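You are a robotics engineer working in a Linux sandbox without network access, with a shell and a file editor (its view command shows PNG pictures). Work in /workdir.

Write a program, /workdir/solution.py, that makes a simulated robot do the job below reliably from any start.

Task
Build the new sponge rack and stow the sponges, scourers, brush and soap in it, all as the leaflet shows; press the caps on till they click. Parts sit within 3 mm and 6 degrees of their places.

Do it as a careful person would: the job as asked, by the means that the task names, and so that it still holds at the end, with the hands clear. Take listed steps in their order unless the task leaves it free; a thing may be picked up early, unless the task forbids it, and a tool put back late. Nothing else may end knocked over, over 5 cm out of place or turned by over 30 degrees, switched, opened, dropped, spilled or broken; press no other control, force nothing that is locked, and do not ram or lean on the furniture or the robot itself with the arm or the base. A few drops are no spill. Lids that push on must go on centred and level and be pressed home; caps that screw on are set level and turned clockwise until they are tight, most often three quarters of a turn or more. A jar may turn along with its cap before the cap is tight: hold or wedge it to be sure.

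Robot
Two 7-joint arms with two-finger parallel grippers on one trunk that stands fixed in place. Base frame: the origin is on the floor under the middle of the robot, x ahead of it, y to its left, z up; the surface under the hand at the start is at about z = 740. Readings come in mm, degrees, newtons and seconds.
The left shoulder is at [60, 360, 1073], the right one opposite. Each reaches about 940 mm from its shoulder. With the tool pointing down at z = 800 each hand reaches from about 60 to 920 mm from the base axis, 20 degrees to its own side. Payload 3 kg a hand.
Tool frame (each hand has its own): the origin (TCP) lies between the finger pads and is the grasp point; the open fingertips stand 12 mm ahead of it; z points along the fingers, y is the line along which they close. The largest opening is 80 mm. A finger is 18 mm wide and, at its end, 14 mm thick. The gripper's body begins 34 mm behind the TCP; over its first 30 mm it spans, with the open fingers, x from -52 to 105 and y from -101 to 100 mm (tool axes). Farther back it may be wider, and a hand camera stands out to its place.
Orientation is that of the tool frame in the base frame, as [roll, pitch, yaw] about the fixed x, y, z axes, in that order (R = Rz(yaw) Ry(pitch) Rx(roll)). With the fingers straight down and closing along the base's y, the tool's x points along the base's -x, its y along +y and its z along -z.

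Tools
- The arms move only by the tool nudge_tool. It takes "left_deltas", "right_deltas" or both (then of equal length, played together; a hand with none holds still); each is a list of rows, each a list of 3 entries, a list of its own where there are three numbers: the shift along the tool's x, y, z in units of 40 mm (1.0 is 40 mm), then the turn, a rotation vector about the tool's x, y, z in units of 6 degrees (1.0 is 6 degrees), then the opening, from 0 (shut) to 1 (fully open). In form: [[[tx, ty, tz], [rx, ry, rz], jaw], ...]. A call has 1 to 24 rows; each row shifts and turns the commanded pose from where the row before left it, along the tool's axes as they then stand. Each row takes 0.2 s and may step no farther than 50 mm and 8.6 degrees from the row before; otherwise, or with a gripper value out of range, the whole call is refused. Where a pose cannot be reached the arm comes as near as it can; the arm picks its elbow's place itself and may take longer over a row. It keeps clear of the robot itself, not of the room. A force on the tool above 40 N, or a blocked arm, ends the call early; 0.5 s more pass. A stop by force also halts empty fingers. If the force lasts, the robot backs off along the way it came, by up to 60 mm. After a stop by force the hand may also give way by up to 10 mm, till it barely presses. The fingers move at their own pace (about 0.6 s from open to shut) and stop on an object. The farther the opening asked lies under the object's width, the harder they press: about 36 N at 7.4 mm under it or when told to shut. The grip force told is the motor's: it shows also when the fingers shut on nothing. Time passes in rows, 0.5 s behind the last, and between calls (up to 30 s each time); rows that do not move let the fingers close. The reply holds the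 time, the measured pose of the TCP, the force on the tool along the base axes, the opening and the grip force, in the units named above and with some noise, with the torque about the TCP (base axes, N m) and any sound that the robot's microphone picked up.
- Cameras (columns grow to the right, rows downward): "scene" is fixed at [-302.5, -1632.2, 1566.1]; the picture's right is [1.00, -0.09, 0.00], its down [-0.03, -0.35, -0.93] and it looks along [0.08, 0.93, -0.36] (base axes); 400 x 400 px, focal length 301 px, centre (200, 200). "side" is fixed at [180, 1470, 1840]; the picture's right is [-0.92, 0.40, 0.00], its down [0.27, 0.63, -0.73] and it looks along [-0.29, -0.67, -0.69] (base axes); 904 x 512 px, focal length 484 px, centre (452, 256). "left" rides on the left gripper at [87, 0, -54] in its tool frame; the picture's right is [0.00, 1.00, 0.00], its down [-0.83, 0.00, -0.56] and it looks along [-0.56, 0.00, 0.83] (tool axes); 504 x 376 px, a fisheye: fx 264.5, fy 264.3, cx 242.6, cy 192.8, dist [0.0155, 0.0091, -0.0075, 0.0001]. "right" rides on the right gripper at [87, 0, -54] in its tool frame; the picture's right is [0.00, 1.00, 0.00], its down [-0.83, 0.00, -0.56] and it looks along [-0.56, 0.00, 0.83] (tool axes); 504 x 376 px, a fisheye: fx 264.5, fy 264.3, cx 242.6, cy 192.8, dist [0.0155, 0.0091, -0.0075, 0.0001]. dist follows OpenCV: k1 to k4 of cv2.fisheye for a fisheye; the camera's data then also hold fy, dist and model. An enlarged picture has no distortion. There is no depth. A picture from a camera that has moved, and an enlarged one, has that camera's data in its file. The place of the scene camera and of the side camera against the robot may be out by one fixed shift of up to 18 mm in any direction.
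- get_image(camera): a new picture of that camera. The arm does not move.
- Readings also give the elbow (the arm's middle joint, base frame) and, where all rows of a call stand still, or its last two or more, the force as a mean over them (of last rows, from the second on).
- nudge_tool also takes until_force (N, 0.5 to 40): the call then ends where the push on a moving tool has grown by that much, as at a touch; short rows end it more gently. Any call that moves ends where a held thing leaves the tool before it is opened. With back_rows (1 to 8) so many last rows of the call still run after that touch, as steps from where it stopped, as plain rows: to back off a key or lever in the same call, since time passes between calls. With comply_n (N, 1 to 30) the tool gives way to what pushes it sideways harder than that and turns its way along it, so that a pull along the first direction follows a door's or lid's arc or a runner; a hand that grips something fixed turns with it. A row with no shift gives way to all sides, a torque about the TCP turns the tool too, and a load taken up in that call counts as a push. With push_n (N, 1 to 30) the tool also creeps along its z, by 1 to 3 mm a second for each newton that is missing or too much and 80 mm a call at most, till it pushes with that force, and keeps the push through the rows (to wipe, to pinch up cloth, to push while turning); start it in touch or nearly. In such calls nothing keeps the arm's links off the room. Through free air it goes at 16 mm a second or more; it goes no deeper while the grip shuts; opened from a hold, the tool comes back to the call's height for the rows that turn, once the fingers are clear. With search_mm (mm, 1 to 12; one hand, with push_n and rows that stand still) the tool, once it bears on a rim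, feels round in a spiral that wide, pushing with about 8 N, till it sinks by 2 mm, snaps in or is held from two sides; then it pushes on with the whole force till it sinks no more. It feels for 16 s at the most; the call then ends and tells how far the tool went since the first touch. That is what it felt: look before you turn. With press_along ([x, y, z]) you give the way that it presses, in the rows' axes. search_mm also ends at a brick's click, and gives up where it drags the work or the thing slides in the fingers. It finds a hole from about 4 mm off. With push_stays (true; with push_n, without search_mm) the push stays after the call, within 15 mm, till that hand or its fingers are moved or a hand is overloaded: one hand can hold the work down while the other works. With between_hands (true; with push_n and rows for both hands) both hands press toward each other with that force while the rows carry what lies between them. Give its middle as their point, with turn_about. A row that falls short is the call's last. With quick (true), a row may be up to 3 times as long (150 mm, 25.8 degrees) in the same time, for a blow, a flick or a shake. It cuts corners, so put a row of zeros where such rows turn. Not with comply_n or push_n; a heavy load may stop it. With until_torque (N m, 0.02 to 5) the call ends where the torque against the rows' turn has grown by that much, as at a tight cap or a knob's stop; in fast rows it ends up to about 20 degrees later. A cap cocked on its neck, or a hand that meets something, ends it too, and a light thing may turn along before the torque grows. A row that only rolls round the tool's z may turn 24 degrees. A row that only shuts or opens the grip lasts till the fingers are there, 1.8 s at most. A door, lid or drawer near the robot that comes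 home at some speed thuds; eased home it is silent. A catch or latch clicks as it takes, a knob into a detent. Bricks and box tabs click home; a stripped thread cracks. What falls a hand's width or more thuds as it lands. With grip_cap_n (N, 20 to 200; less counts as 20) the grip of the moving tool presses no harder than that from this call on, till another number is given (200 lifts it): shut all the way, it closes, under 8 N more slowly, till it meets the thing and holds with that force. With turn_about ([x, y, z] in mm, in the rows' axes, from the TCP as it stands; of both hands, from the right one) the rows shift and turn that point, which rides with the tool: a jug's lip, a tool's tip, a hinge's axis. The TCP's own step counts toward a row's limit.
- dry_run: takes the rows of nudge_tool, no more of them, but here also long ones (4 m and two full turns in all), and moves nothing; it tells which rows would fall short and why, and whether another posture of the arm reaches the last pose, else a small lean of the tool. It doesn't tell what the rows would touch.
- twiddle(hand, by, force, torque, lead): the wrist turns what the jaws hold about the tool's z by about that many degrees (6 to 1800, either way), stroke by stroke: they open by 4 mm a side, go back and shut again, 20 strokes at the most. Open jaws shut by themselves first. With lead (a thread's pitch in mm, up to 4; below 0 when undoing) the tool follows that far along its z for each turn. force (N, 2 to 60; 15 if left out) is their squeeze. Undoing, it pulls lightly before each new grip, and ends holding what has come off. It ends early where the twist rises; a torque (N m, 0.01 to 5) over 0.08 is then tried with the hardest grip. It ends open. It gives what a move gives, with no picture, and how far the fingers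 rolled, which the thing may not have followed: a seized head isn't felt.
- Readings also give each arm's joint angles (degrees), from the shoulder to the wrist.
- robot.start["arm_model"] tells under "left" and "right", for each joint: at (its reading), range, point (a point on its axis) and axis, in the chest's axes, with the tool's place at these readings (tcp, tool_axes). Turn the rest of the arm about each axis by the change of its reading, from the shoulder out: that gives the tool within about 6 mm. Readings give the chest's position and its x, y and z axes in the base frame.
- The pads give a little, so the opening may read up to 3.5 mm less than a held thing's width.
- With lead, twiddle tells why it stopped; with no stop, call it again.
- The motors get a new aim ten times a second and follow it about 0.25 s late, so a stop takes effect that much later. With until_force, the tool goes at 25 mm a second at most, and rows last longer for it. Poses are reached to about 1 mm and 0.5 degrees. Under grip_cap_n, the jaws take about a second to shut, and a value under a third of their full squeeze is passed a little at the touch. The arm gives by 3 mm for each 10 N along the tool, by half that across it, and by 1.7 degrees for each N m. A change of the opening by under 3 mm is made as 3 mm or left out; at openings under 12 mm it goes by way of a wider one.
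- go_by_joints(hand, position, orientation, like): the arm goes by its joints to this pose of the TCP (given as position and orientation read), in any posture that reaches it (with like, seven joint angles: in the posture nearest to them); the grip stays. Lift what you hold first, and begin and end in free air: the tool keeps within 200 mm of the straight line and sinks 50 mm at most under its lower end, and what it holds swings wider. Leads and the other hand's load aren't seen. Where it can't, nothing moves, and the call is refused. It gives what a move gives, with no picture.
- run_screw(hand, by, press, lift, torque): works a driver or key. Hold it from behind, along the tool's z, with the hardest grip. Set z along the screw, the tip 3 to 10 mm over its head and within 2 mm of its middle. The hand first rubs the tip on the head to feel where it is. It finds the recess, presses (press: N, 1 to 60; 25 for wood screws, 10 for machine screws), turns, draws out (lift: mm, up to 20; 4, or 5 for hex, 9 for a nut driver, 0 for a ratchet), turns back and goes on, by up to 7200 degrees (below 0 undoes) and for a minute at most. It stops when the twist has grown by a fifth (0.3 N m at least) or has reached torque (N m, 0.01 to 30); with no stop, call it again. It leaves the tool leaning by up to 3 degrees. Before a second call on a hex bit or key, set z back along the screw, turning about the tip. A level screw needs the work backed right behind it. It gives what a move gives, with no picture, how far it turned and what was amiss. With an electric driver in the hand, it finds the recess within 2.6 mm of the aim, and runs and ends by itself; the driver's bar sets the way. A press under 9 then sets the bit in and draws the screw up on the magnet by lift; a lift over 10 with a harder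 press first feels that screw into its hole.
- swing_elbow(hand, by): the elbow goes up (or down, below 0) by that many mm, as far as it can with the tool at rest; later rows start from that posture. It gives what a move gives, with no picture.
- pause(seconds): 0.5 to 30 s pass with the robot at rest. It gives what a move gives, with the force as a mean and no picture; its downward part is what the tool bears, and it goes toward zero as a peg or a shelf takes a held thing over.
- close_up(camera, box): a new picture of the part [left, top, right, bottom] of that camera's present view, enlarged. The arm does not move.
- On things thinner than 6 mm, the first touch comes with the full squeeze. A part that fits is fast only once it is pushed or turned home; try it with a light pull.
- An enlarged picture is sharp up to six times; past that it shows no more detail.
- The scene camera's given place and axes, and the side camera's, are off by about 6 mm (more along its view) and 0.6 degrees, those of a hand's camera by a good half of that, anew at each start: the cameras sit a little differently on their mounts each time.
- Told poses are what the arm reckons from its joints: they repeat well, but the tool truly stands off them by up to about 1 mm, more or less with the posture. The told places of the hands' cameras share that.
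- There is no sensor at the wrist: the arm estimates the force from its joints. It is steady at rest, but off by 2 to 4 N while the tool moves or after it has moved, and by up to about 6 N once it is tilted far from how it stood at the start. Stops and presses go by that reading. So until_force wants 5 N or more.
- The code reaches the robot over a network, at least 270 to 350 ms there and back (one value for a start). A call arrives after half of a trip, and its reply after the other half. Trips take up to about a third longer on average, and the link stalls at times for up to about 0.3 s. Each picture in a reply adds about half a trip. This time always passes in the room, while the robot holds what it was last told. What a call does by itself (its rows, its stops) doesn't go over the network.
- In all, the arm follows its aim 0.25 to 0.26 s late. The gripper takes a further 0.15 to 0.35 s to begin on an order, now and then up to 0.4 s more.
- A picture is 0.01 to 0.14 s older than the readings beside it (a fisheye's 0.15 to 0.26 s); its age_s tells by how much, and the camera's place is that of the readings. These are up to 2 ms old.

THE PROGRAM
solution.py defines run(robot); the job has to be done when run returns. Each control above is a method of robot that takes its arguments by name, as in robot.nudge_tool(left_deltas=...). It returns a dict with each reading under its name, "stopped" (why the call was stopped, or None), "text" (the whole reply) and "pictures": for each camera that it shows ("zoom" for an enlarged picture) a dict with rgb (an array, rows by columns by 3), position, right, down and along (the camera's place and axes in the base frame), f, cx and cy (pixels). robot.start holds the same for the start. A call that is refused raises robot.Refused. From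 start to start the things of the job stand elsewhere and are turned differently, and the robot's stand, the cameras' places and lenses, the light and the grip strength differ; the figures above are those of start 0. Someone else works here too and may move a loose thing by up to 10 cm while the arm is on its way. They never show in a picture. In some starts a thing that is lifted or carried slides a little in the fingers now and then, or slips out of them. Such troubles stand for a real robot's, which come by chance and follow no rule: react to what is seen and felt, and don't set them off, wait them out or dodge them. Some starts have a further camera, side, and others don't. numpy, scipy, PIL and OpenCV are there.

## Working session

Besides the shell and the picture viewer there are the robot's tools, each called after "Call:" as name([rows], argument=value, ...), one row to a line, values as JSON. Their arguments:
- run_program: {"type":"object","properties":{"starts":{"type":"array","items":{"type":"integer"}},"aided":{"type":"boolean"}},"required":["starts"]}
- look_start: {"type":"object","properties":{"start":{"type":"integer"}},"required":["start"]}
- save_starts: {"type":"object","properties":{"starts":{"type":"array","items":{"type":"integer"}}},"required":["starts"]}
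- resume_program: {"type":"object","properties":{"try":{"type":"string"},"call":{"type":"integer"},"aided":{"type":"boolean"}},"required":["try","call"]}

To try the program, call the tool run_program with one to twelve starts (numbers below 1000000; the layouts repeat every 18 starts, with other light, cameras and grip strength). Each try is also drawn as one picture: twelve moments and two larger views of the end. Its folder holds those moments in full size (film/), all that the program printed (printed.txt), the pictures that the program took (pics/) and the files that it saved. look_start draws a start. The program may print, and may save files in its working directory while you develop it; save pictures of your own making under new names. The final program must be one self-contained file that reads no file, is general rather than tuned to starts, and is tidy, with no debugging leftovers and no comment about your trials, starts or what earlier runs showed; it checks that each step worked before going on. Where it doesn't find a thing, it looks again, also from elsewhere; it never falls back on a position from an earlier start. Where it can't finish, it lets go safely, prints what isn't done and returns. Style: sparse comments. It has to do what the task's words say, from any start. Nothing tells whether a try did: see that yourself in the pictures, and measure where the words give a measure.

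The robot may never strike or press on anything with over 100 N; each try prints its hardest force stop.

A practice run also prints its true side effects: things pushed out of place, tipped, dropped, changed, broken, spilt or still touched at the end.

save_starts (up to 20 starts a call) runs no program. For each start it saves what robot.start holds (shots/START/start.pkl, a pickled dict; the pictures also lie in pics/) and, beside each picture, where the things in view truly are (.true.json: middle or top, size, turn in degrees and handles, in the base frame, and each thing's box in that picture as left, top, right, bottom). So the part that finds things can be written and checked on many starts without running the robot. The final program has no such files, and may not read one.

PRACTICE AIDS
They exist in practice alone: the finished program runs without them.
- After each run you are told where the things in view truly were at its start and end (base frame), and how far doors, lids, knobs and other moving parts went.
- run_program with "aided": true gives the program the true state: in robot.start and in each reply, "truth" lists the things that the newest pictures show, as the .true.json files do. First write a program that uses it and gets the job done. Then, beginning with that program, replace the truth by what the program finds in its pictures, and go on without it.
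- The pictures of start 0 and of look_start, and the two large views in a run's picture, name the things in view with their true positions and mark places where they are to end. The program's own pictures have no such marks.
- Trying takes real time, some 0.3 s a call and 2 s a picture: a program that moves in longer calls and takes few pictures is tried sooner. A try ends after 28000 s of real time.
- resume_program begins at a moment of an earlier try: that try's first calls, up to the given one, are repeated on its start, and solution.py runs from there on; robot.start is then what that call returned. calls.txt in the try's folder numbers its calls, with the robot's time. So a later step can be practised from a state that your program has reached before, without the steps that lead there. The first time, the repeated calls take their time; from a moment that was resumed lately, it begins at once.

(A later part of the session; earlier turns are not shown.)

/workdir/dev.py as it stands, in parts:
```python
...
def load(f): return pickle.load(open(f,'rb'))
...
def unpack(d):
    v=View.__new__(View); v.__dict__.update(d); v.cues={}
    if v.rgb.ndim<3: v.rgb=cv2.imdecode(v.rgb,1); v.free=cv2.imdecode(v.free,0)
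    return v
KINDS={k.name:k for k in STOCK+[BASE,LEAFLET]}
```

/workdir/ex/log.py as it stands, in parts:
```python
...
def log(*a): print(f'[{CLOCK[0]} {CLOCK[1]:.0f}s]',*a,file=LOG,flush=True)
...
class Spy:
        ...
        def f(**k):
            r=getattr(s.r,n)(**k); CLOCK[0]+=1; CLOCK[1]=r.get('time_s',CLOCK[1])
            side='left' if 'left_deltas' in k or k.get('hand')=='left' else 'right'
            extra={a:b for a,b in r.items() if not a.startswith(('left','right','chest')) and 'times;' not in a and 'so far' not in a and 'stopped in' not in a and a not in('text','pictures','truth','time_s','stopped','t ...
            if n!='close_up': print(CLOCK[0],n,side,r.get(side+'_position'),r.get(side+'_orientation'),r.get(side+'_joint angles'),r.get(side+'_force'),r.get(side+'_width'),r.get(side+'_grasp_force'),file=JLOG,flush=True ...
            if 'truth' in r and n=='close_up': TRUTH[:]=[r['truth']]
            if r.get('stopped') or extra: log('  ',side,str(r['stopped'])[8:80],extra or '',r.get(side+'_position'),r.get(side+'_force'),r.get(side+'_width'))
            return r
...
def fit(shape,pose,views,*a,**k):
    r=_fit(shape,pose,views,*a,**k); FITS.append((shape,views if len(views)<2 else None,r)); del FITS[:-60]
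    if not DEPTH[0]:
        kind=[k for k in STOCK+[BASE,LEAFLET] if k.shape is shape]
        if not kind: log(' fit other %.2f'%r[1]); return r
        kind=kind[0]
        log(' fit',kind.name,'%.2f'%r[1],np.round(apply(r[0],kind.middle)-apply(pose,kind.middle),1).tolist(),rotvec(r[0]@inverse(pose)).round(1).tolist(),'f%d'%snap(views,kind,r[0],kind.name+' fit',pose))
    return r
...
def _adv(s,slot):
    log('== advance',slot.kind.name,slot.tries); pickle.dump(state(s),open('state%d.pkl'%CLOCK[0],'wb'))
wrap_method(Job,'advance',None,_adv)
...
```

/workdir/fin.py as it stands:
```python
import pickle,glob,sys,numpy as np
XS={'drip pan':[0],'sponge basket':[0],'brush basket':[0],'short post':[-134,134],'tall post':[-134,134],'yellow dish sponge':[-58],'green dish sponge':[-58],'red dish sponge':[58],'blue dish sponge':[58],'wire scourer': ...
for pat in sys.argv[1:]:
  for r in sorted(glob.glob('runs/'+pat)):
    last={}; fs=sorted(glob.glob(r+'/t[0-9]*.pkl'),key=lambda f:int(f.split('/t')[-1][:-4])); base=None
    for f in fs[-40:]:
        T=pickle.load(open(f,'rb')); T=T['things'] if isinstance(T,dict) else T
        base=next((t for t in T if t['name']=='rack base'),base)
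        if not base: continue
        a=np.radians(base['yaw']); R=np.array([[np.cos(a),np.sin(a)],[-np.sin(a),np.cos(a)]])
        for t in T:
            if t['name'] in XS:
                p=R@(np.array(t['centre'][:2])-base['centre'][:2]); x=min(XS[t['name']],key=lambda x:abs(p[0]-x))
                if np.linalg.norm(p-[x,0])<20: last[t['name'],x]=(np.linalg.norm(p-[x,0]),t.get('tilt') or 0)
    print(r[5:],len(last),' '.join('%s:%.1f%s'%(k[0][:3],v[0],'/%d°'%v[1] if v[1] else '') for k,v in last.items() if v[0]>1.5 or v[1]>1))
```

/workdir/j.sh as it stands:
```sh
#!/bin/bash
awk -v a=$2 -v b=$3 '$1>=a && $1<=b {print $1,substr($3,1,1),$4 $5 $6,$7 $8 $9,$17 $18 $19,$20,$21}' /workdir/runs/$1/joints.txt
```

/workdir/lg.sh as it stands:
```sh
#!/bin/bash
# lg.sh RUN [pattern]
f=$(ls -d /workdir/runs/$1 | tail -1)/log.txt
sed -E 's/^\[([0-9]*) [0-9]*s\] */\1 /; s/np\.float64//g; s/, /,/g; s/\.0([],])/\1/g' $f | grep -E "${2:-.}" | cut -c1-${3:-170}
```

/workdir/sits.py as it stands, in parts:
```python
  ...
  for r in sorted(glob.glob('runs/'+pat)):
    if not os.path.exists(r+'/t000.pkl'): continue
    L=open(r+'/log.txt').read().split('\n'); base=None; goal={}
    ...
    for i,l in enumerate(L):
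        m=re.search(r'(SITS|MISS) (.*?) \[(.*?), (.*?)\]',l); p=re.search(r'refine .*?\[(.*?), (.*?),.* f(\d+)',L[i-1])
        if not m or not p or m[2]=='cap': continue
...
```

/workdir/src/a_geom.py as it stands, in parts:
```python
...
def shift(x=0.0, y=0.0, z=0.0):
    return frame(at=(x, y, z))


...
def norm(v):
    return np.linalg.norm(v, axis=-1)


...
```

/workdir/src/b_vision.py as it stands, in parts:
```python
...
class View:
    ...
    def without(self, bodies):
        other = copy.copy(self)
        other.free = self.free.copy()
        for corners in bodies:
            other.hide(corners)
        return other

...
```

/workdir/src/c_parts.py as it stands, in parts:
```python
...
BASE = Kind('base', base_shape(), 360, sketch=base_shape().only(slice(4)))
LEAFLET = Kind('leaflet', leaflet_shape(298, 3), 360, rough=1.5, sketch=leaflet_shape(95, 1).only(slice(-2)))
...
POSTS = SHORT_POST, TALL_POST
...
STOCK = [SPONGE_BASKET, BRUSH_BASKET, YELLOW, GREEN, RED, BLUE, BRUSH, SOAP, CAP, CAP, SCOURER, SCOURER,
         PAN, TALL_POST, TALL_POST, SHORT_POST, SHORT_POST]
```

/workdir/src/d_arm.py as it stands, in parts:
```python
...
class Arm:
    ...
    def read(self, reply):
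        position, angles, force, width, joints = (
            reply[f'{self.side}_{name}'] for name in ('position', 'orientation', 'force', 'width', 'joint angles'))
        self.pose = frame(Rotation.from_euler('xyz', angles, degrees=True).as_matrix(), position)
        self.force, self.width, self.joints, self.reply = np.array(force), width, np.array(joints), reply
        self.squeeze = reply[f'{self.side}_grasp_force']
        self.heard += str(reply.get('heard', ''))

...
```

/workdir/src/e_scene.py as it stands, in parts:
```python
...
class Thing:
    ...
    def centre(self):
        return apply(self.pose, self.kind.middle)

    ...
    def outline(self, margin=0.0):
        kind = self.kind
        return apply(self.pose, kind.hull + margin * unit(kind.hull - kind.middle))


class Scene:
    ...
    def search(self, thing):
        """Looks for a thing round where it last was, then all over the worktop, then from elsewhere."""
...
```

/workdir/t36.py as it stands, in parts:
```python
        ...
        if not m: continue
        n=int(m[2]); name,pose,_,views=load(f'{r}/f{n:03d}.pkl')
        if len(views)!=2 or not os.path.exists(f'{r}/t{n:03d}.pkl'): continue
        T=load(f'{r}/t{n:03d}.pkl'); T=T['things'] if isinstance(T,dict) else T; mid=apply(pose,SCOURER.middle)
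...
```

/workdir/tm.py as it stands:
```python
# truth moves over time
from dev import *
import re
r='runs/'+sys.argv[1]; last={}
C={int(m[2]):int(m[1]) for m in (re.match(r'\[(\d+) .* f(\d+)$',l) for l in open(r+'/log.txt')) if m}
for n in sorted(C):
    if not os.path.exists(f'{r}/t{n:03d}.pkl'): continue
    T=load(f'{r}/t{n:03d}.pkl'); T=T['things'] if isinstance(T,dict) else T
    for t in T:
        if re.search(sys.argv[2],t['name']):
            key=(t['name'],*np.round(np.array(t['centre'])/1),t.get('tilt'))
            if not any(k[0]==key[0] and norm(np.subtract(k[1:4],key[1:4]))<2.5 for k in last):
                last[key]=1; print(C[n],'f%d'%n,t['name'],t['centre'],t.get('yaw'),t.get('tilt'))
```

Call:
run_program(starts=[55,39,58,60,32,33,52,35], aided=true)

```text
start 55: the program ran to its end; ended at 2408 s after 1047 calls; force stops 0; side effects: none; picture: runs/027_start55/film.png
truly, at the start (base frame, mm): rack base middle [525.0, 100.0, 753.0], turned -90.0 degrees; drip pan middle [331.0, 99.0, 758.0], turned -90.0 degrees; sponge basket middle [446.0, 371.0, 765.0], turned 7.0 degrees; brush basket middle [422.0, 541.0, 765.0], turned 169.0 degrees; short post middle [405.0, 143.0, 786.0], turned -90.0 degrees; tall post middle [406.0, 203.0, 804.0], turned -90.0 degrees; short post middle [405.0, 53.0, 786.0], turned -90.0 degrees; tall post middle [405.0, -7.0, 804.0], turned -90.0 degrees; yellow dish sponge middle [400.0, -150.0, 764.0], turned -87.0 degrees; green dish sponge middle [490.0, -270.0, 764.0], turned -92.0 degrees; red dish sponge middle [410.0, -316.0, 762.0], turned -101.0 degrees; blue dish sponge middle [490.0, -150.0, 761.0], turned -93.0 degrees; soap dispenser middle [639.0, -189.0, 791.0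], turned 172.0 degrees; pot brush middle [276.0, -269.0, 773.0], turned -90.0 degrees; wire scourer middle [607.0, -122.0, 767.0], turned -176.0 degrees; wire scourer middle [674.0, -278.0, 757.0], turned -97.0 degrees
truly, at the end (base frame, mm): rack base middle [525.0, 100.0, 753.0], turned -90.0 degrees; drip pan middle [525.0, 100.0, 755.0], turned 90.0 degrees; sponge basket middle [525.0, 100.0, 786.0], turned 90.0 degrees; brush basket middle [526.0, 100.0, 884.0], turned 90.0 degrees; short post middle [525.0, 234.0, 783.0], turned -91.0 degrees; tall post middle [525.0, 234.0, 855.0], turned -92.0 degrees; short post middle [525.0, -34.0, 783.0], turned -90.0 degrees; tall post middle [525.0, -34.0, 855.0], turned -90.0 degrees; yellow dish sponge middle [525.0, 158.0, 788.0], turned -90.0 degrees; green dish sponge middle [526.0, 157.0, 816.0], turned -90.0 degrees; red dish sponge middle [525.0, 42.0, 786.0], turned -90.0 degrees; blue dish sponge middle [525.0, 42.0, 809.0], turned -90.0 degrees; soap dispenser middle [525.0, 187.0, 923.0], turned -90.0 degrees; pot brush middle [526.0, 128.0, 900.0], turned -129.0 degrees; wire scourer middle [526.0, 72.0, 889.0], turned -90.0 degrees; wire scourer middle [526.0, 12.0, 889.0], turned -89.0 degrees
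the fingers do not get down to the sponge basket; trying again
the fingers do not get down to the scourer; trying again
The rack is built and filled.

start 39: the program ran to its end; ended at 4029 s after 2016 calls; force stops 0; side effects: none; picture: runs/027_start39/film.png
truly, at the start (base frame, mm): rack base middle [573.0, 261.0, 753.0], turned -92.0 degrees; drip pan middle [378.0, 254.0, 758.0], turned -89.0 degrees; sponge basket middle [532.0, 511.0, 765.0], turned -8.0 degrees; brush basket middle [530.0, 676.0, 765.0], turned 169.0 degrees; short post middle [451.0, 301.0, 786.0], turned -89.0 degrees; tall post middle [450.0, 361.0, 804.0], turned -89.0 degrees; short post middle [453.0, 211.0, 786.0], turned -89.0 degrees; tall post middle [454.0, 151.0, 804.0], turned -89.0 degrees; yellow dish sponge middle [452.0, 9.0, 764.0], turned -89.0 degrees; green dish sponge middle [537.0, -114.0, 764.0], turned -94.0 degrees; red dish sponge middle [448.0, -195.0, 759.0], turned -3.0 degrees; blue dish sponge middle [542.0, 6.0, 761.0], turned -95.0 degrees; soap dispenser middle [623.0, -148.0, 801.0], turned -92.0 degrees; pot brush middle [325.0, -111.0, 773.0], turned 36.0 degrees; wire scourer middle [655.0, 17.0, 767.0], turned 98.0 degrees; wire scourer middle [613.0, -84.0, 767.0], turned 76.0 degrees
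truly, at the end (base frame, mm): rack base middle [573.0, 261.0, 753.0], turned -92.0 degrees; drip pan middle [574.0, 261.0, 755.0], turned -92.0 degrees; sponge basket middle [573.0, 261.0, 786.0], turned -92.0 degrees; brush basket middle [573.0, 261.0, 884.0], turned 88.0 degrees; short post middle [578.0, 395.0, 783.0], turned -89.0 degrees; tall post middle [578.0, 395.0, 855.0], turned -90.0 degrees; short post middle [568.0, 127.0, 783.0], turned -98.0 degrees; tall post middle [568.0, 127.0, 855.0], turned -89.0 degrees; yellow dish sponge middle [574.0, 316.0, 788.0], turned -92.0 degrees; green dish sponge middle [575.0, 318.0, 816.0], turned -92.0 degrees; red dish sponge middle [572.0, 201.0, 786.0], turned -92.0 degrees; blue dish sponge middle [571.0, 204.0, 809.0], turned -92.0 degrees; soap dispenser middle [622.0, -148.0, 801.0], turned -93.0 degrees; pot brush middle [325.0, -109.0, 773.0], turned 38.0 degrees; wire scourer middle [656.0, 18.0, 767.0], turned 98.0 degrees; wire scourer middle [933.0, 100.0, 757.0], turned -180.0 degrees
the left arm was stopped: stopped in row 4 (left hand): the held thing left the tool; the commanded pose is now the measured one; trying again
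the yellow sponge is no longer where it was; trying again
the blue sponge is not between the fingers; trying again
the left arm was stopped: stopped in row 10 (left hand): the held thing left the tool; the commanded pose is now the measured one; trying again
the scourer is not to be found; trying again
the scourer is not to be found; trying again
the scourer is not to be found; trying again
the scourer is not to be found; trying again
Cannot go on: the scourer will not go into its place
Not done: the scourer is not in the rack; the scourer is not in the rack; the brush is not in the rack; the soap is not in the rack

start 58: the program ran to its end; ended at 2300 s after 994 calls; force stops 0; side effects: none; picture: runs/027_start58/film.png
truly, at the start (base frame, mm): rack base middle [573.0, 90.0, 753.0], turned -89.0 degrees; drip pan middle [352.0, 171.0, 758.0], turned -80.0 degrees; sponge basket middle [495.0, 354.0, 765.0], turned 3.0 degrees; brush basket middle [513.0, 541.0, 765.0], turned -1.0 degrees; short post middle [457.0, 154.0, 786.0], turned -87.0 degrees; tall post middle [454.0, 214.0, 804.0], turned -87.0 degrees; short post middle [462.0, 64.0, 786.0], turned -87.0 degrees; tall post middle [466.0, 4.0, 804.0], turned -87.0 degrees; yellow dish sponge middle [450.0, -150.0, 764.0], turned -87.0 degrees; green dish sponge middle [560.0, -307.0, 764.0], turned -27.0 degrees; red dish sponge middle [450.0, -270.0, 762.0], turned -88.0 degrees; blue dish sponge middle [669.0, -351.0, 759.0], turned -78.0 degrees; soap dispenser middle [618.0, -210.0, 801.0], turned 156.0 degrees; pot brush middle [368.0, -197.0, 778.0], turned 89.0 degrees; wire scourer middle [627.0, -125.0, 767.0], turned -90.0 degrees; wire scourer middle [718.0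, -208.0, 757.0], turned -20.0 degrees
truly, at the end (base frame, mm): rack base middle [573.0, 90.0, 753.0], turned -89.0 degrees; drip pan middle [572.0, 90.0, 755.0], turned 91.0 degrees; sponge basket middle [573.0, 90.0, 786.0], turned 91.0 degrees; brush basket middle [573.0, 90.0, 884.0], turned -89.0 degrees; short post middle [570.0, 224.0, 783.0], turned -86.0 degrees; tall post middle [570.0, 224.0, 855.0], turned -84.0 degrees; short post middle [576.0, -44.0, 783.0], turned -85.0 degrees; tall post middle [575.0, -44.0, 855.0], turned -85.0 degrees; yellow dish sponge middle [570.0, 147.0, 788.0], turned -89.0 degrees; green dish sponge middle [572.0, 146.0, 816.0], turned -89.0 degrees; red dish sponge middle [573.0, 31.0, 786.0], turned -89.0 degrees; blue dish sponge middle [574.0, 32.0, 809.0], turned -89.0 degrees; soap dispenser middle [572.0, 177.0, 923.0], turned -88.0 degrees; pot brush middle [573.0, 119.0, 900.0], turned 85.0 degrees; wire scourer middle [573.0, 60.0, 889.0], turned -119.0 degrees; wire scourer middle [574.0, 3.0, 889.0], turned 13.0 degrees
The rack is built and filled.

start 60: the program ran to its end; ended at 2331 s after 1054 calls; force stops 0; side effects: none; picture: runs/027_start60/film.png
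truly, at the start (base frame, mm): rack base middle [523.0, 110.0, 753.0], turned -89.0 degrees; drip pan middle [327.0, 67.0, 758.0], turned -92.0 degrees; sponge basket middle [445.0, 355.0, 765.0], turned 3.0 degrees; brush basket middle [503.0, 543.0, 765.0], turned -28.0 degrees; short post middle [402.0, 154.0, 786.0], turned -87.0 degrees; tall post middle [399.0, 214.0, 804.0], turned -87.0 degrees; short post middle [406.0, 64.0, 786.0], turned -87.0 degrees; tall post middle [408.0, 4.0, 804.0], turned -87.0 degrees; yellow dish sponge middle [400.0, -150.0, 764.0], turned -87.0 degrees; green dish sponge middle [484.0, -323.0, 764.0], turned -115.0 degrees; red dish sponge middle [400.0, -270.0, 762.0], turned -88.0 degrees; blue dish sponge middle [490.0, -150.0, 761.0], turned -93.0 degrees; soap dispenser middle [668.0, -168.0, 791.0], turned 49.0 degrees; pot brush middle [270.0, -306.0, 772.0], turned 170.0 degrees; wire scourer middle [584.0, -156.0, 767.0], turned -54.0 degrees; wire scourer middle [663.0, -259.0, 757.0], turned -38.0 degrees
truly, at the end (base frame, mm): rack base middle [523.0, 110.0, 753.0], turned -89.0 degrees; drip pan middle [523.0, 108.0, 755.0], turned -89.0 degrees; sponge basket middle [523.0, 110.0, 786.0], turned 91.0 degrees; brush basket middle [523.0, 109.0, 884.0], turned -89.0 degrees; short post middle [520.0, 244.0, 783.0], turned -82.0 degrees; tall post middle [520.0, 243.0, 855.0], turned -86.0 degrees; short post middle [526.0, -24.0, 783.0], turned -99.0 degrees; tall post middle [526.0, -24.0, 855.0], turned -84.0 degrees; yellow dish sponge middle [522.0, 167.0, 788.0], turned -88.0 degrees; green dish sponge middle [521.0, 167.0, 816.0], turned -88.0 degrees; red dish sponge middle [524.0, 51.0, 786.0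], turned -88.0 degrees; blue dish sponge middle [524.0, 51.0, 809.0], turned -88.0 degrees; soap dispenser middle [520.0, 195.0, 923.0], turned -90.0 degrees; pot brush middle [523.0, 138.0, 900.0], turned 158.0 degrees; wire scourer middle [523.0, 80.0, 889.0], turned 2.0 degrees; wire scourer middle [525.0, 21.0, 889.0], turned 1.0 degrees
The rack is built and filled.

start 32: the program ran to its end; ended at 2133 s after 946 calls; force stops 0; side effects: none; picture: runs/027_start32/film.png
truly, at the start (base frame, mm): rack base middle [579.0, 149.0, 753.0], turned -89.0 degrees; drip pan middle [355.0, 200.0, 758.0], turned -91.0 degrees; sponge basket middle [429.0, 401.0, 765.0], turned 172.0 degrees; brush basket middle [498.0, 533.0, 765.0], turned -3.0 degrees; short post middle [463.0, 201.0, 786.0], turned -88.0 degrees; tall post middle [461.0, 261.0, 804.0], turned -88.0 degrees; short post middle [466.0, 111.0, 786.0], turned -88.0 degrees; tall post middle [468.0, 51.0, 804.0], turned -88.0 degrees; yellow dish sponge middle [450.0, -100.0, 764.0], turned -87.0 degrees; green dish sponge middle [526.0, -220.0, 764.0], turned -150.0 degrees; red dish sponge middle [389.0, -299.0, 761.0], turned -117.0 degrees; blue dish sponge middle [540.0, -100.0, 761.0], turned -93.0 degrees; soap dispenser middle [703.0, -195.0, 791.0], turned 113.0 degrees; pot brush middle [329.0, -196.0, 774.0], turned -148.0 degrees; wire scourer middle [627.0, -121.0, 767.0], turned 102.0 degrees; wire scourer middle [700.0, -97.0, 757.0], turned 7.0 degrees
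truly, at the end (base frame, mm): rack base middle [579.0, 149.0, 753.0], turned -89.0 degrees; drip pan middle [579.0, 149.0, 755.0], turned -88.0 degrees; sponge basket middle [579.0, 149.0, 786.0], turned 91.0 degrees; brush basket middle [580.0, 150.0, 884.0], turned -89.0 degrees; short post middle [576.0, 283.0, 783.0], turned -87.0 degrees; tall post middle [576.0, 283.0, 855.0], turned -89.0 degrees; short post middle [582.0, 15.0, 783.0], turned -88.0 degrees; tall post middle [583.0, 16.0, 855.0], turned -86.0 degrees; yellow dish sponge middle [577.0, 206.0, 788.0], turned -89.0 degrees; green dish sponge middle [578.0, 207.0, 816.0], turned -89.0 degrees; red dish sponge middle [579.0, 90.0, 786.0], turned -89.0 degrees; blue dish sponge middle [580.0, 91.0, 809.0], turned -89.0 degrees; soap dispenser middle [577.0, 237.0, 923.0], turned -89.0 degrees; pot brush middle [579.0, 178.0, 900.0], turned 158.0 degrees; wire scourer middle [581.0, 62.0, 889.0], turned 168.0 degrees; wire scourer middle [580.0, 121.0, 889.0], turned 37.0 degrees
The rack is built and filled.

start 33: the program ran to its end; ended at 2520 s after 1092 calls; force stops 0; side effects: none; picture: runs/027_start33/film.png
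truly, at the start (base frame, mm): rack base middle [579.0, 160.0, 753.0], turned -93.0 degrees; drip pan middle [376.0, 192.0, 758.0], turned 95.0 degrees; sponge basket middle [505.0, 393.0, 765.0], turned 0.0 degrees; brush basket middle [539.0, 588.0, 764.0], turned -169.0 degrees; short post middle [453.0, 203.0, 786.0], turned -90.0 degrees; tall post middle [453.0, 263.0, 804.0], turned -90.0 degrees; short post middle [452.0, 113.0, 786.0], turned -90.0 degrees; tall post middle [452.0, 53.0, 804.0], turned -90.0 degrees; yellow dish sponge middle [414.0, -135.0, 764.0], turned 52.0 degrees; green dish sponge middle [540.0, -220.0, 764.0], turned -92.0 degrees; red dish sponge middle [460.0, -276.0, 762.0], turned -96.0 degrees; blue dish sponge middle [540.0, -100.0, 761.0], turned -93.0 degrees; soap dispenser middle [629.0, -189.0, 801.0], turned 1.0 degrees; pot brush middle [650.0, -258.0, 778.0], turned 38.0 degrees; wire scourer middle [717.0, -150.0, 757.0], turned -152.0 degrees; wire scourer middle [626.0, -121.0, 767.0], turned 107.0 degrees
truly, at the end (base frame, mm): rack base middle [579.0, 160.0, 753.0], turned -93.0 degrees; drip pan middle [579.0, 161.0, 755.0], turned 88.0 degrees; sponge basket middle [579.0, 160.0, 786.0], turned 87.0 degrees; brush basket middle [579.0, 160.0, 884.0], turned -93.0 degrees; short post middle [586.0, 294.0, 783.0], turned -94.0 degrees; tall post middle [586.0, 294.0, 855.0], turned -94.0 degrees; short post middle [572.0, 26.0, 783.0], turned -90.0 degrees; tall post middle [572.0, 26.0, 855.0], turned -94.0 degrees; yellow dish sponge middle [583.0, 218.0, 788.0], turned 87.0 degrees; green dish sponge middle [582.0, 218.0, 816.0], turned -93.0 degrees; red dish sponge middle [576.0, 102.0, 786.0],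 turned -93.0 degrees; blue dish sponge middle [576.0, 102.0, 809.0], turned -93.0 degrees; soap dispenser middle [585.0, 248.0, 923.0], turned -91.0 degrees; pot brush middle [579.0, 190.0, 900.0], turned 44.0 degrees; wire scourer middle [575.0, 73.0, 889.0], turned -153.0 degrees; wire scourer middle [578.0, 132.0, 889.0], turned 131.0 degrees
The rack is built and filled.

start 52: the program ran to its end; ended at 2744 s after 1214 calls; force stops 0; side effects: none; picture: runs/027_start52/film.png
truly, at the start (base frame, mm): rack base middle [519.0, 92.0, 753.0], turned -89.0 degrees; drip pan middle [332.0, 100.0, 758.0], turned -90.0 degrees; sponge basket middle [444.0, 349.0, 765.0], turned 5.0 degrees; brush basket middle [429.0, 504.0, 765.0], turned 0.0 degrees; short post middle [406.0, 145.0, 786.0], turned -90.0 degrees; tall post middle [406.0, 205.0, 804.0], turned -90.0 degrees; short post middle [406.0, 55.0, 786.0], turned -90.0 degrees; tall post middle [406.0, -5.0, 804.0], turned -90.0 degrees; yellow dish sponge middle [359.0, -180.0, 764.0], turned -176.0 degrees; green dish sponge middle [492.0, -361.0, 761.0], turned -123.0 degrees; red dish sponge middle [400.0, -270.0, 762.0], turned -88.0 degrees; blue dish sponge middle [480.0, -193.0, 761.0], turned 98.0 degrees; soap dispenser middle [684.0, -294.0, 760.0], turned 90.0 degrees; pot brush middle [277.0, -275.0, 773.0], turned 12.0 degrees; wire scourer middle [577.0, -125.0, 767.0], turned -90.0 degrees; wire scourer middle [646.0, -215.0, 757.0], turned -73.0 degrees
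truly, at the end (base frame, mm): rack base middle [519.0, 92.0, 753.0], turned -89.0 degrees; drip pan middle [518.0, 91.0, 755.0], turned -89.0 degrees; sponge basket middle [519.0, 92.0, 786.0], turned 91.0 degrees; brush basket middle [520.0, 92.0, 884.0], turned -89.0 degrees; short post middle [517.0, 226.0, 783.0], turned -87.0 degrees; tall post middle [517.0, 226.0, 855.0], turned -86.0 degrees; short post middle [522.0, -42.0, 783.0], turned -84.0 degrees; tall post middle [522.0, -42.0, 855.0], turned -89.0 degrees; yellow dish sponge middle [518.0, 150.0, 788.0], turned 91.0 degrees; green dish sponge middle [519.0, 150.0, 816.0], turned -88.0 degrees; red dish sponge middle [521.0, 33.0, 786.0], turned -89.0 degrees; blue dish sponge middle [521.0, 32.0, 809.0], turned 92.0 degrees; soap dispenser middle [518.0, 179.0, 923.0], turned -90.0 degrees; pot brush middle [521.0, 120.0, 900.0], turned -2.0 degrees; wire scourer middle [521.0, 63.0, 889.0], turned -77.0 degrees; wire scourer middle [521.0, 5.0, 889.0], turned -11.0 degrees
the left arm was stopped: stopped in row 6 (left hand): the held thing left the tool; the commanded pose is now the measured one; trying again
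The rack is built and filled.

start 35: the program ran to its end; ended at 2429 s after 1059 calls; force stops 1, the hardest at 40 N; side effects: none; picture: runs/027_start35/film.png
truly, at the start (base frame, mm): rack base middle [527.0, 107.0, 753.0], turned -92.0 degrees; drip pan middle [315.0, 101.0, 758.0], turned -90.0 degrees; sponge basket middle [434.0, 373.0, 765.0], turned 3.0 degrees; brush basket middle [449.0, 530.0, 765.0], turned -164.0 degrees; short post middle [389.0, 146.0, 786.0], turned -90.0 degrees; tall post middle [389.0, 206.0, 804.0], turned -90.0 degrees; short post middle [389.0, 56.0, 786.0], turned -90.0 degrees; tall post middle [389.0, -4.0, 804.0], turned -90.0 degrees; yellow dish sponge middle [402.0, -145.0, 764.0], turned -86.0 degrees; green dish sponge middle [498.0, -302.0, 764.0], turned -63.0 degrees; red dish sponge middle [403.0, -265.0, 762.0], turned -87.0 degrees; blue dish sponge middle [492.0, -143.0, 761.0], turned -92.0 degrees; soap dispenser middle [581.0, -292.0, 801.0], turned -89.0 degrees; pot brush middle [312.0, -272.0, 778.0], turned -79.0 degrees; wire scourer middle [583.0, -87.0, 767.0], turned 99.0 degrees; wire scourer middle [605.0, -197.0, 767.0], turned -80.0 degrees
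truly, at the end (base frame, mm): rack base middle [527.0, 107.0, 753.0], turned -92.0 degrees; drip pan middle [527.0, 107.0, 755.0], turned -92.0 degrees; sponge basket middle [527.0, 107.0, 786.0], turned 88.0 degrees; brush basket middle [526.0, 107.0, 884.0], turned -92.0 degrees; short post middle [531.0, 241.0, 783.0], turned -95.0 degrees; tall post middle [530.0, 241.0, 855.0], turned -91.0 degrees; short post middle [523.0, -27.0, 783.0], turned -93.0 degrees; tall post middle [523.0, -28.0, 855.0], turned -91.0 degrees; yellow dish sponge middle [528.0, 165.0, 788.0], turned -92.0 degrees; green dish sponge middle [527.0, 165.0, 816.0], turned -92.0 degrees; red dish sponge middle [524.0, 48.0, 786.0], turned -92.0 degrees; blue dish sponge middle [525.0, 49.0, 809.0], turned -92.0 degrees; soap dispenser middle [530.0, 193.0, 923.0], turned -91.0 degrees; pot brush middle [528.0, 135.0, 900.0], turned -81.0 degrees; wire scourer middle [526.0, 77.0, 889.0], turned 98.0 degrees; wire scourer middle [524.0, 21.0, 889.0], turned -32.0 degrees
The rack is built and filled.
```

```bash
cd /workdir; ./lg.sh 027_start39 'TROUB|MISS|SEARCH|SLID|SITS.*sponge|DETOUR|plan scourer|plan yellow' 170 | head -50; python tm.py 027_start39 'scourer|yellow' | tail -40; python fin.py '027*'
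```

```text
357 TROUBLE in advance the left arm was stopped: stopped in row 4 (left hand): the held thing left the tool; the commanded pose is now the measured one
358 SEARCH sponge basket
438 SITS sponge basket [0.1,0.6] 1.7 0.1
444 plan yellow sponge left  slant 0->0 yaw -90->-92 grip [0,0,25] open 73 59 goal [574.6,319,772.9,88.1,0] 0.2s
456 plan yellow sponge left  slant 0->0 yaw -90->-92 grip [0,0,25] open 66 59 goal [574.4,318.8,773.1,88,0] 0.2s
460 TROUBLE in pick the yellow sponge is no longer where it was
469 SEARCH yellow sponge
515 grip SLID red sponge [0.89] best 0.89 [0.6,1,-2.9] [0.1,0.5,0] f200
528 SITS red sponge [0.6,-1.2] 1.0 0.2
541 plan yellow sponge left  slant 0->0 yaw -90->-92 grip [0,0,25] open 73 59 goal [574.5,319.2,773.2,88,0] 0.6s
553 plan yellow sponge left  slant 0->0 yaw -90->-92 grip [0,0,25] open 73 59 goal [574.8,319,773.2,87.9,0] 0.5s
579 SITS yellow sponge [0.5,-0.9] 0.5 0.3
608 grip SLID green sponge [0.79] best 0.79 [-0,-0.8,-3] [0.6,-0,0] f237
610 grip SLID green sponge [0.85] best 0.85 [-0,0.3,-1.4] [4.8,-0.1,-0] f238
621 MISS green sponge [0.2,-4.3] 1.4 1.0
660 SITS green sponge [0.9,0.3] 0.5 1.0
685 TROUBLE in pick the blue sponge is not between the fingers
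729 SITS blue sponge [-0.1,1.2] 0.3 0.3
838 grip SLID brush basket [0.46] best 0.51 [0,0.1,-3.7] [0.5,-0.1,0.2] f333
946 plan scourer left  slant 15->15 yaw -46->-77 grip [-1,1,25] open 52 50 goal [570.3,173.9,870.6,-31.8,0] 2.7s
955 plan scourer left  slant 15->15 yaw -47->-77 grip [-1,1,25] open 57 50 goal [570,174.4,871,-32.1,0] 2.8s
968 TROUBLE in advance the left arm was stopped: stopped in row 10 (left hand): the held thing left the tool; the commanded pose is now the measured one
969 SEARCH scourer
1232 TROUBLE in search the scourer is not to be found
1240 SEARCH scourer
1502 TROUBLE in search the scourer is not to be found
1502 SEARCH scourer
1762 TROUBLE in search the scourer is not to be found
1762 SEARCH scourer
2014 TROUBLE in search the scourer is not to be found
2014 TROUBLE in finish the scourer will not go into its place
107 f0 yellow dish sponge [452.0, 9.0, 764.0] -89.0 0
107 f0 wire scourer [655.0, 17.0, 767.0] 98.0 0
107 f0 wire scourer [613.0, -84.0, 767.0] 76.0 0
460 f180 yellow dish sponge [440.0, -57.0, 764.0] -90.0 0
566 f219 yellow dish sponge [441.0, -55.0, 808.0] -91.0 0
568 f220 yellow dish sponge [576.0, 318.0, 823.0] -92.0 0
579 f221 yellow dish sponge [575.0, 317.0, 788.0] -92.0 0
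967 f368 wire scourer [613.0, -84.0, 812.0] 76.0 0
985 f369 wire scourer [933.0, 100.0, 757.0] -180.0 180
027_start32 15 tal:1.9
027_start33 15 pot:1.8 soa:1.8
027_start35 15 tal:1.7 gre:2.0
027_start39 11 yel:3.1 red:2.3
027_start52 15 blu:2.2 pot:2.7
027_start55 15 
027_start58 15 yel:2.2 gre:2.0
027_start60 15 dri:2.0 wir:2.1 soa:2.5
```

View /workdir/runs/027_start39/film.png

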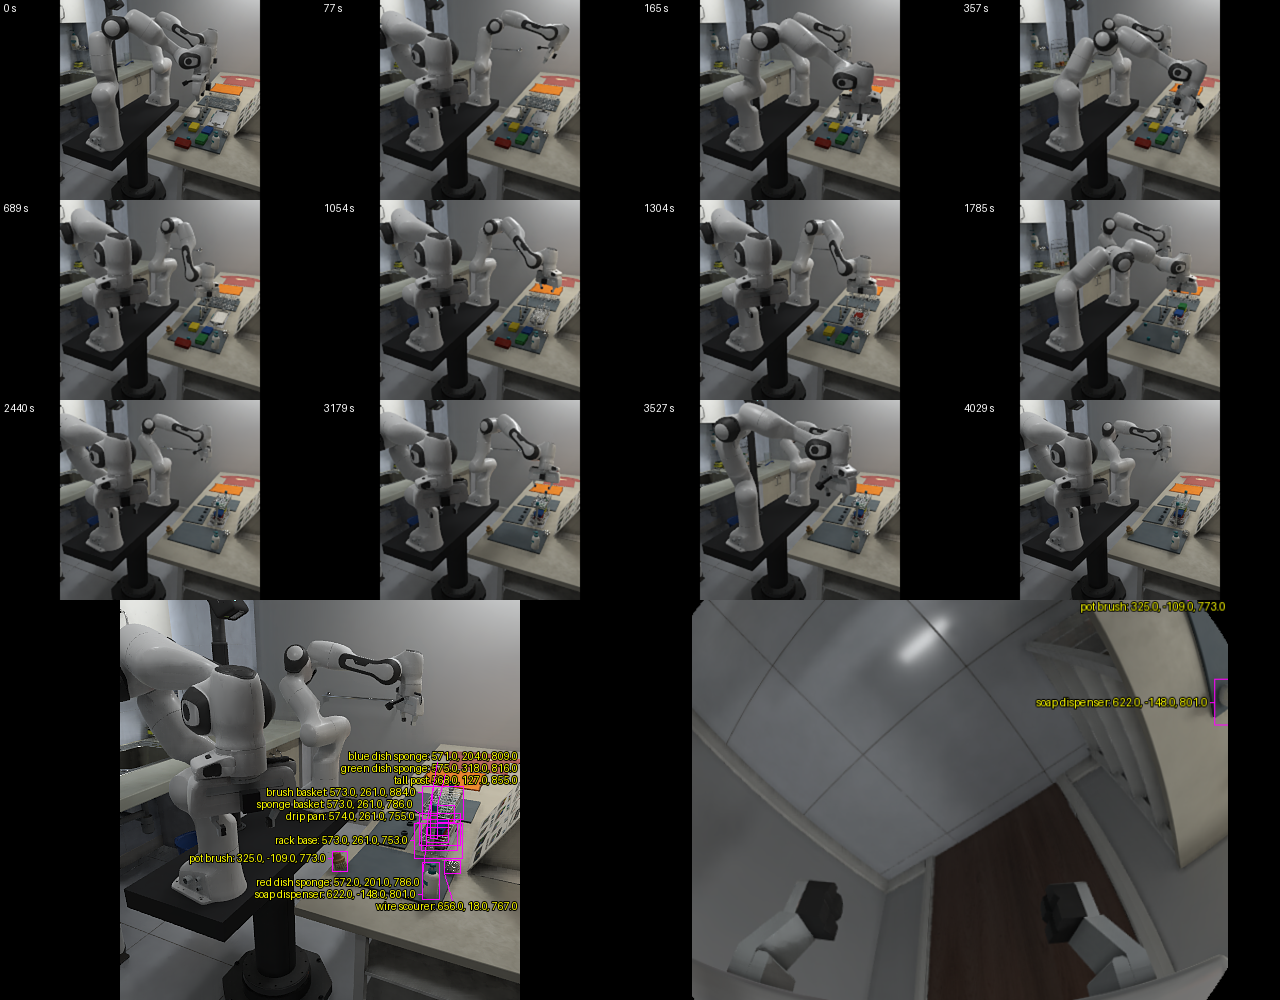

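```bash
cd /workdir && ./j.sh 027_start39 960 970; grep -E '^ *(96[6-9]|35[5-8])\b' runs/027_start39/calls.txt | cut -c1-600; echo; ./j.sh 027_start39 354 358; echo; for r in runs/02[0-7]*; do grep -H -E "left the tool.* (0\.[0-9]|-0\.[0-9])$" $r/log.txt | cut -c6-190; done; ./lg.sh 027_start52 'TROUB|SEARCH|DETOUR|MISS' 150;  ./lg.sh 027_start35 'TROUB|SEARCH|DETOUR|MISS|passed' 150; ./lg.sh 027_start55 'TROUB|SEARCH|DETOUR|MISS|passed' 150
```

```text
960 l [612.5,-83.6,816.2] [-180.0,15.2,132.9] [2.1,1.2,1.7] 57.0 0.0
961 l [612.9,-83.6,771.8] [-180.0,15.2,132.9] [-0.6,0.9,1.6] 57.0 0.1
963 l [612.9,-83.5,772.0] [-180.0,15.2,132.9] [-0.2,1.0,1.8] 35.4 18.6
964 l [612.6,-83.5,775.4] [-180.0,15.1,132.9] [1.8,-1.3,1.7] 34.5 16.7
965 l [612.6,-83.5,775.3] [-180.0,15.2,132.9] [1.7,-1.3,1.7] 34.5 17.0
966 l [612.1,-83.7,816.8] [-180.0,15.1,132.9] [0.5,0.7,1.9] 34.5 17.0
968 l [610.5,9.1,976.8] [-180.0,15.0,125.0] [0.9,0.6,1.2] 24.6 0.0
969 l [610.6,9.1,976.8] [-180.0,15.0,125.0] [1.2,0.6,1.0] 79.8 0.0
970 l [610.4,-30.5,1125.3] [-180.0,-24.2,90.2] [0.6,-0.4,0.6] 79.8 0.1
355 911.5 s nudge_tool
356 912.0 s close_up
357 914.0 s nudge_tool
358 916.1 s nudge_tool
966 2340.2 s nudge_tool
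967 2340.6 s close_up
968 2344.1 s nudge_tool
969 2346.2 s nudge_tool

354 l [531.0,511.3,779.4] [179.9,0.0,-98.1] [-0.5,0.3,-0.1] 2.7 26.1
355 l [531.1,511.0,820.6] [179.9,0.0,-98.1] [-0.4,-1.0,1.3] 2.7 25.7
357 l [543.4,482.3,855.5] [-179.9,0.2,-100.1] [0.6,0.3,2.3] 0.0 19.0
358 l [543.5,482.3,855.6] [-179.9,0.1,-100.1] [0.7,0.3,2.5] 79.8 0.0

022_start8/log.txt:[329 803s]    left in row 6 (left hand): the held thing left the tool; the commanded pose i  [566.0, 200.8, 774.9] [-0.3, -0.3, 2.3] 0.0
023_start29/log.txt:[837 1698s]    left in row 6 (left hand): the held thing left the tool; the commanded pose i  [472.8, 570.8, 821.2] [-1.2, -1.6, 2.0] 0.0
023_start8/log.txt:[418 931s]    left in row 5 (left hand): the held thing left the tool; the commanded pose i {'heard': 'thud'} [461.0, 438.9, 929.9] [-1.1, 1.2, -0.5] 0.0
025_start42/log.txt:[330 762s]    left in row 4 (left hand): the held thing left the tool; the commanded pose i  [563.5, 112.8, 796.7] [-0.5, -0.5, -1.4] 0.0
026_start25/log.txt:[688 1606s]    left in row 7 (left hand): the held thing left the tool; the commanded pose i  [570.9, 476.5, 856.7] [0.9, 0.1, -0.2] 0.0
027_start39/log.txt:[357 914s]    left in row 4 (left hand): the held thing left the tool; the commanded pose i  [543.4, 482.3, 855.5] [0.6, 0.3, 2.3] 0.0
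027_start52/log.txt:[356 863s]    left in row 6 (left hand): the held thing left the tool; the commanded pose i  [471.0, 306.7, 926.0] [-1.0, 0.4, -0.1] 0.0
356 TROUBLE in advance the left arm was stopped: stopped in row 6 (left hand): the held thing left the tool; the commanded pose is now the measured on
357 SEARCH sponge basket
527 MISS red sponge [1.8,-0.5] 0.2 0.1
907 MISS scourer [-0,-1.8] 0.1 0.2
979 MISS scourer [-1.6,-0.8] 0.8 0.2
1055 plan soap right DETOUR slant 30->60 yaw 0->62 grip [6,2,86] open 41 51 goal [543.9,-169.9,750,-135,0] 3.6s
1093 SEARCH soap
1112 MISS soap [-12,-6.9] 0.7 47.5
1160 MISS scourer [2.4,-0.4] 0.1 0.1
404 MISS yellow sponge [-2.3,-1] 0.2 0.0
530 MISS green sponge [0.8,-2.2] 0.2 0.7
810 right in row 12 (right hand): the force on the tool passed its limit at 40 N (  [298.1,-163.8,764.5] [-0.8,1.1,-0.5] 33.8
992 MISS soap [0.5,0.8] 0.8 5.5
349 TROUBLE in pick the fingers do not get down to the sponge basket
358 SEARCH sponge basket
890 MISS scourer [-2.1,-4.4] 0.7 0.1
904 TROUBLE in pick the fingers do not get down to the scourer
910 MISS scourer [-1.6,-3.4] 1.2 0.1grep: runs/020_start6/log.txt: No such file or directory
```

```bash
cd /workdir && cat > t38.py <<'EOF'
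exec(open('dev.py').read())
import re,collections
NAMES={'scourer':'wire scourer','brush':'pot brush','soap':'soap dispenser'}
XS={'yellow sponge':[-58],'green sponge':[-58],'red sponge':[58],'blue sponge':[58],'scourer':[87,29],'brush':[-29],'soap':[-87]}
R=[]
for r in sorted(glob.glob('runs/02[2-7]*')):
    if not os.path.exists(r+'/t000.pkl'): continue
    L=open(r+'/log.txt').read().split('\n'); st=None; tr={}
    for i,l in enumerate(L):
        if '== advance' in l: st=int(l[1:].split()[0])
        p=re.search(r'refine .* f(\d+)$',l)
        if p and ('base' in l or 'basket' in l or 'post' in l):
            T=load(f'{r}/t{int(p[1]):03d}.pkl'); T=T['things'] if isinstance(T,dict) else T
            tr.update({t['name']:t for t in T})
        m=re.search(r'(SITS|MISS) (.*?) \[(.*?), (.*?)\]',l); p=re.search(r'refine .* f(\d+)',L[i-1])
        if not m or not p or m[2] not in XS: continue
        n=int(p[1]); T=load(f'{r}/t{n:03d}.pkl'); T=T['things'] if isinstance(T,dict) else T
        tr.update({t['name']:t for t in T})
        name,pose,_,views=load(f'{r}/f{n:03d}.pkl'); kind=KINDS[name]
        c=[t for t in T if t['name']==NAMES.get(name,name.replace(' sponge',' dish sponge'))]
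        if not c: continue
        t=min(c,key=lambda t:norm(t['centre'][:2]-pose[:2,3])); S=load(f'{r}/state{st}.pkl')
        k=0 if 'sponge' in name else 1
        R.append(dict(run=r[5:],n=n,name=name,pose=pose,things=S['things'],k=k,seen=[float(m[3]),float(m[4])],t=t,base=tr['rack base'],parent=tr[STOCK[k].name]))
pickle.dump(R,open('/tmp/rel.pkl','wb')); print(len(R))
EOF
python t38.py; cat > t39.py <<'EOF'
exec(open('dev.py').read())
import collections
XS={'yellow sponge':[-58],'green sponge':[-58],'red sponge':[58],'blue sponge':[58],'scourer':[87,29],'brush':[-29],'soap':[-87]}
D=collections.defaultdict(list); OUT=[]
for d in load('/tmp/rel.pkl'):
    if norm(np.array(d['seen']))>6: continue
    views=[unpack(v) for v in load(f"runs/{d['run']}/f{d['n']:03d}.pkl")[3]]
    things=[Thing(k,p,pl) for k,(p,pl) in zip([BASE,LEAFLET]+STOCK,d['things']) if p is not None]
    P=next(t for t in things if t.kind is STOCK[d['k']]); me=Thing(KINDS[d['name']],d['pose'])
    views=[v.without([me.outline(1)]+[t.outline(1) for t in things if t.placed and not t.kind.airy and t.centre[2]>P.centre[2]-3 and t.kind not in POSTS]) for v in views]
    pose,share=fit(P.kind.shape,P.pose,views,shift(*me.centre),[2,2,2,0,0,0],2.5,0.5)
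    off=(pose-P.pose)[:3,3]
    a=np.radians(d['base']['yaw']); u=np.array([np.cos(a),np.sin(a)])
    x=min(XS[d['name']],key=lambda x:norm(np.array(d['t']['centre'][:2])-d['base']['centre'][:2]-x*u))
    v=pose[:2,0]*np.sign(pose[:2,0]@u)
    ref=(np.array(d['base']['centre'][:2])+d['parent']['centre'][:2])/2
    true=np.array(d['t']['centre'][:2])-ref-x*v
    rel=me.centre[:2]-pose[:2,3]-x*v
    key='low' if d['name'][:3] in('yel','red') else 'up' if 'sponge' in d['name'] else d['name']
    D[key].append([*(d['seen']-true),*(rel-true),share,me.pose[2,3]-pose[2,3]]); OUT.append((d['run'],d['n'],d['name'],true,np.array(d['seen']),rel,share,[v.eye-me.centre for v in views],me.pose[2,3]-pose[2,3]))
for k,v in D.items():
    v=np.array(v); f=lambda a:'%s±%s max %.1f'%(a.mean(0).round(2).tolist(),a.std(0).round(2).tolist(),norm(a).max())
    print('%-8s n%d now %s | rel %s | mix %s| share %s dz %.1f±%.1f'%(k,len(v),f(v[:,:2]),f(v[:,2:4]),f((v[:,:2]+v[:,2:4])/2),np.percentile(v[:,4],[0,10,50]).round(2),np.median(v[:,5]),v[:,5].std()))
pickle.dump(OUT,open('/tmp/rel2.pkl','wb'))
EOF
time python t39.py
```

```text
578
low      n113 now [0.1, 0.42]±[0.61, 0.62] max 2.1 | rel [-0.38, 0.2]±[0.72, 0.66] max 2.6 | mix [-0.14, 0.31]±[0.55, 0.6] max 2.0| share [0.38 0.55 0.63] dz 2.0±0.5
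up       n117 now [0.1, 0.28]±[0.64, 0.64] max 1.9 | rel [-0.23, 0.23]±[0.73, 0.68] max 2.2 | mix [-0.06, 0.25]±[0.54, 0.62] max 1.8| share [0.34 0.49 0.57] dz 29.6±2.1
scourer  n183 now [-0.22, 0.02]±[0.63, 0.58] max 2.0 | rel [-0.88, -0.13]±[0.8, 0.65] max 2.7 | mix [-0.55, -0.05]±[0.65, 0.56] max 2.1| share [0.32 0.4  0.46] dz 2.2±0.9
brush    n83 now [-0.19, 0.25]±[0.58, 0.47] max 1.7 | rel [-0.58, 0.1]±[0.6, 0.65] max 2.4 | mix [-0.38, 0.18]±[0.53, 0.52] max 2.0| share [0.37 0.44 0.52] dz 1.3±0.8
soap     n79 now [-0.23, 0.19]±[0.62, 0.52] max 1.7 | rel [-0.36, 0.13]±[0.67, 0.49] max 2.0 | mix [-0.29, 0.16]±[0.6, 0.47] max 1.6| share [0.41 0.45 0.51] dz 2.4±0.6
real	1m11.722s
user	1m10.824s
sys	0m0.298s
```

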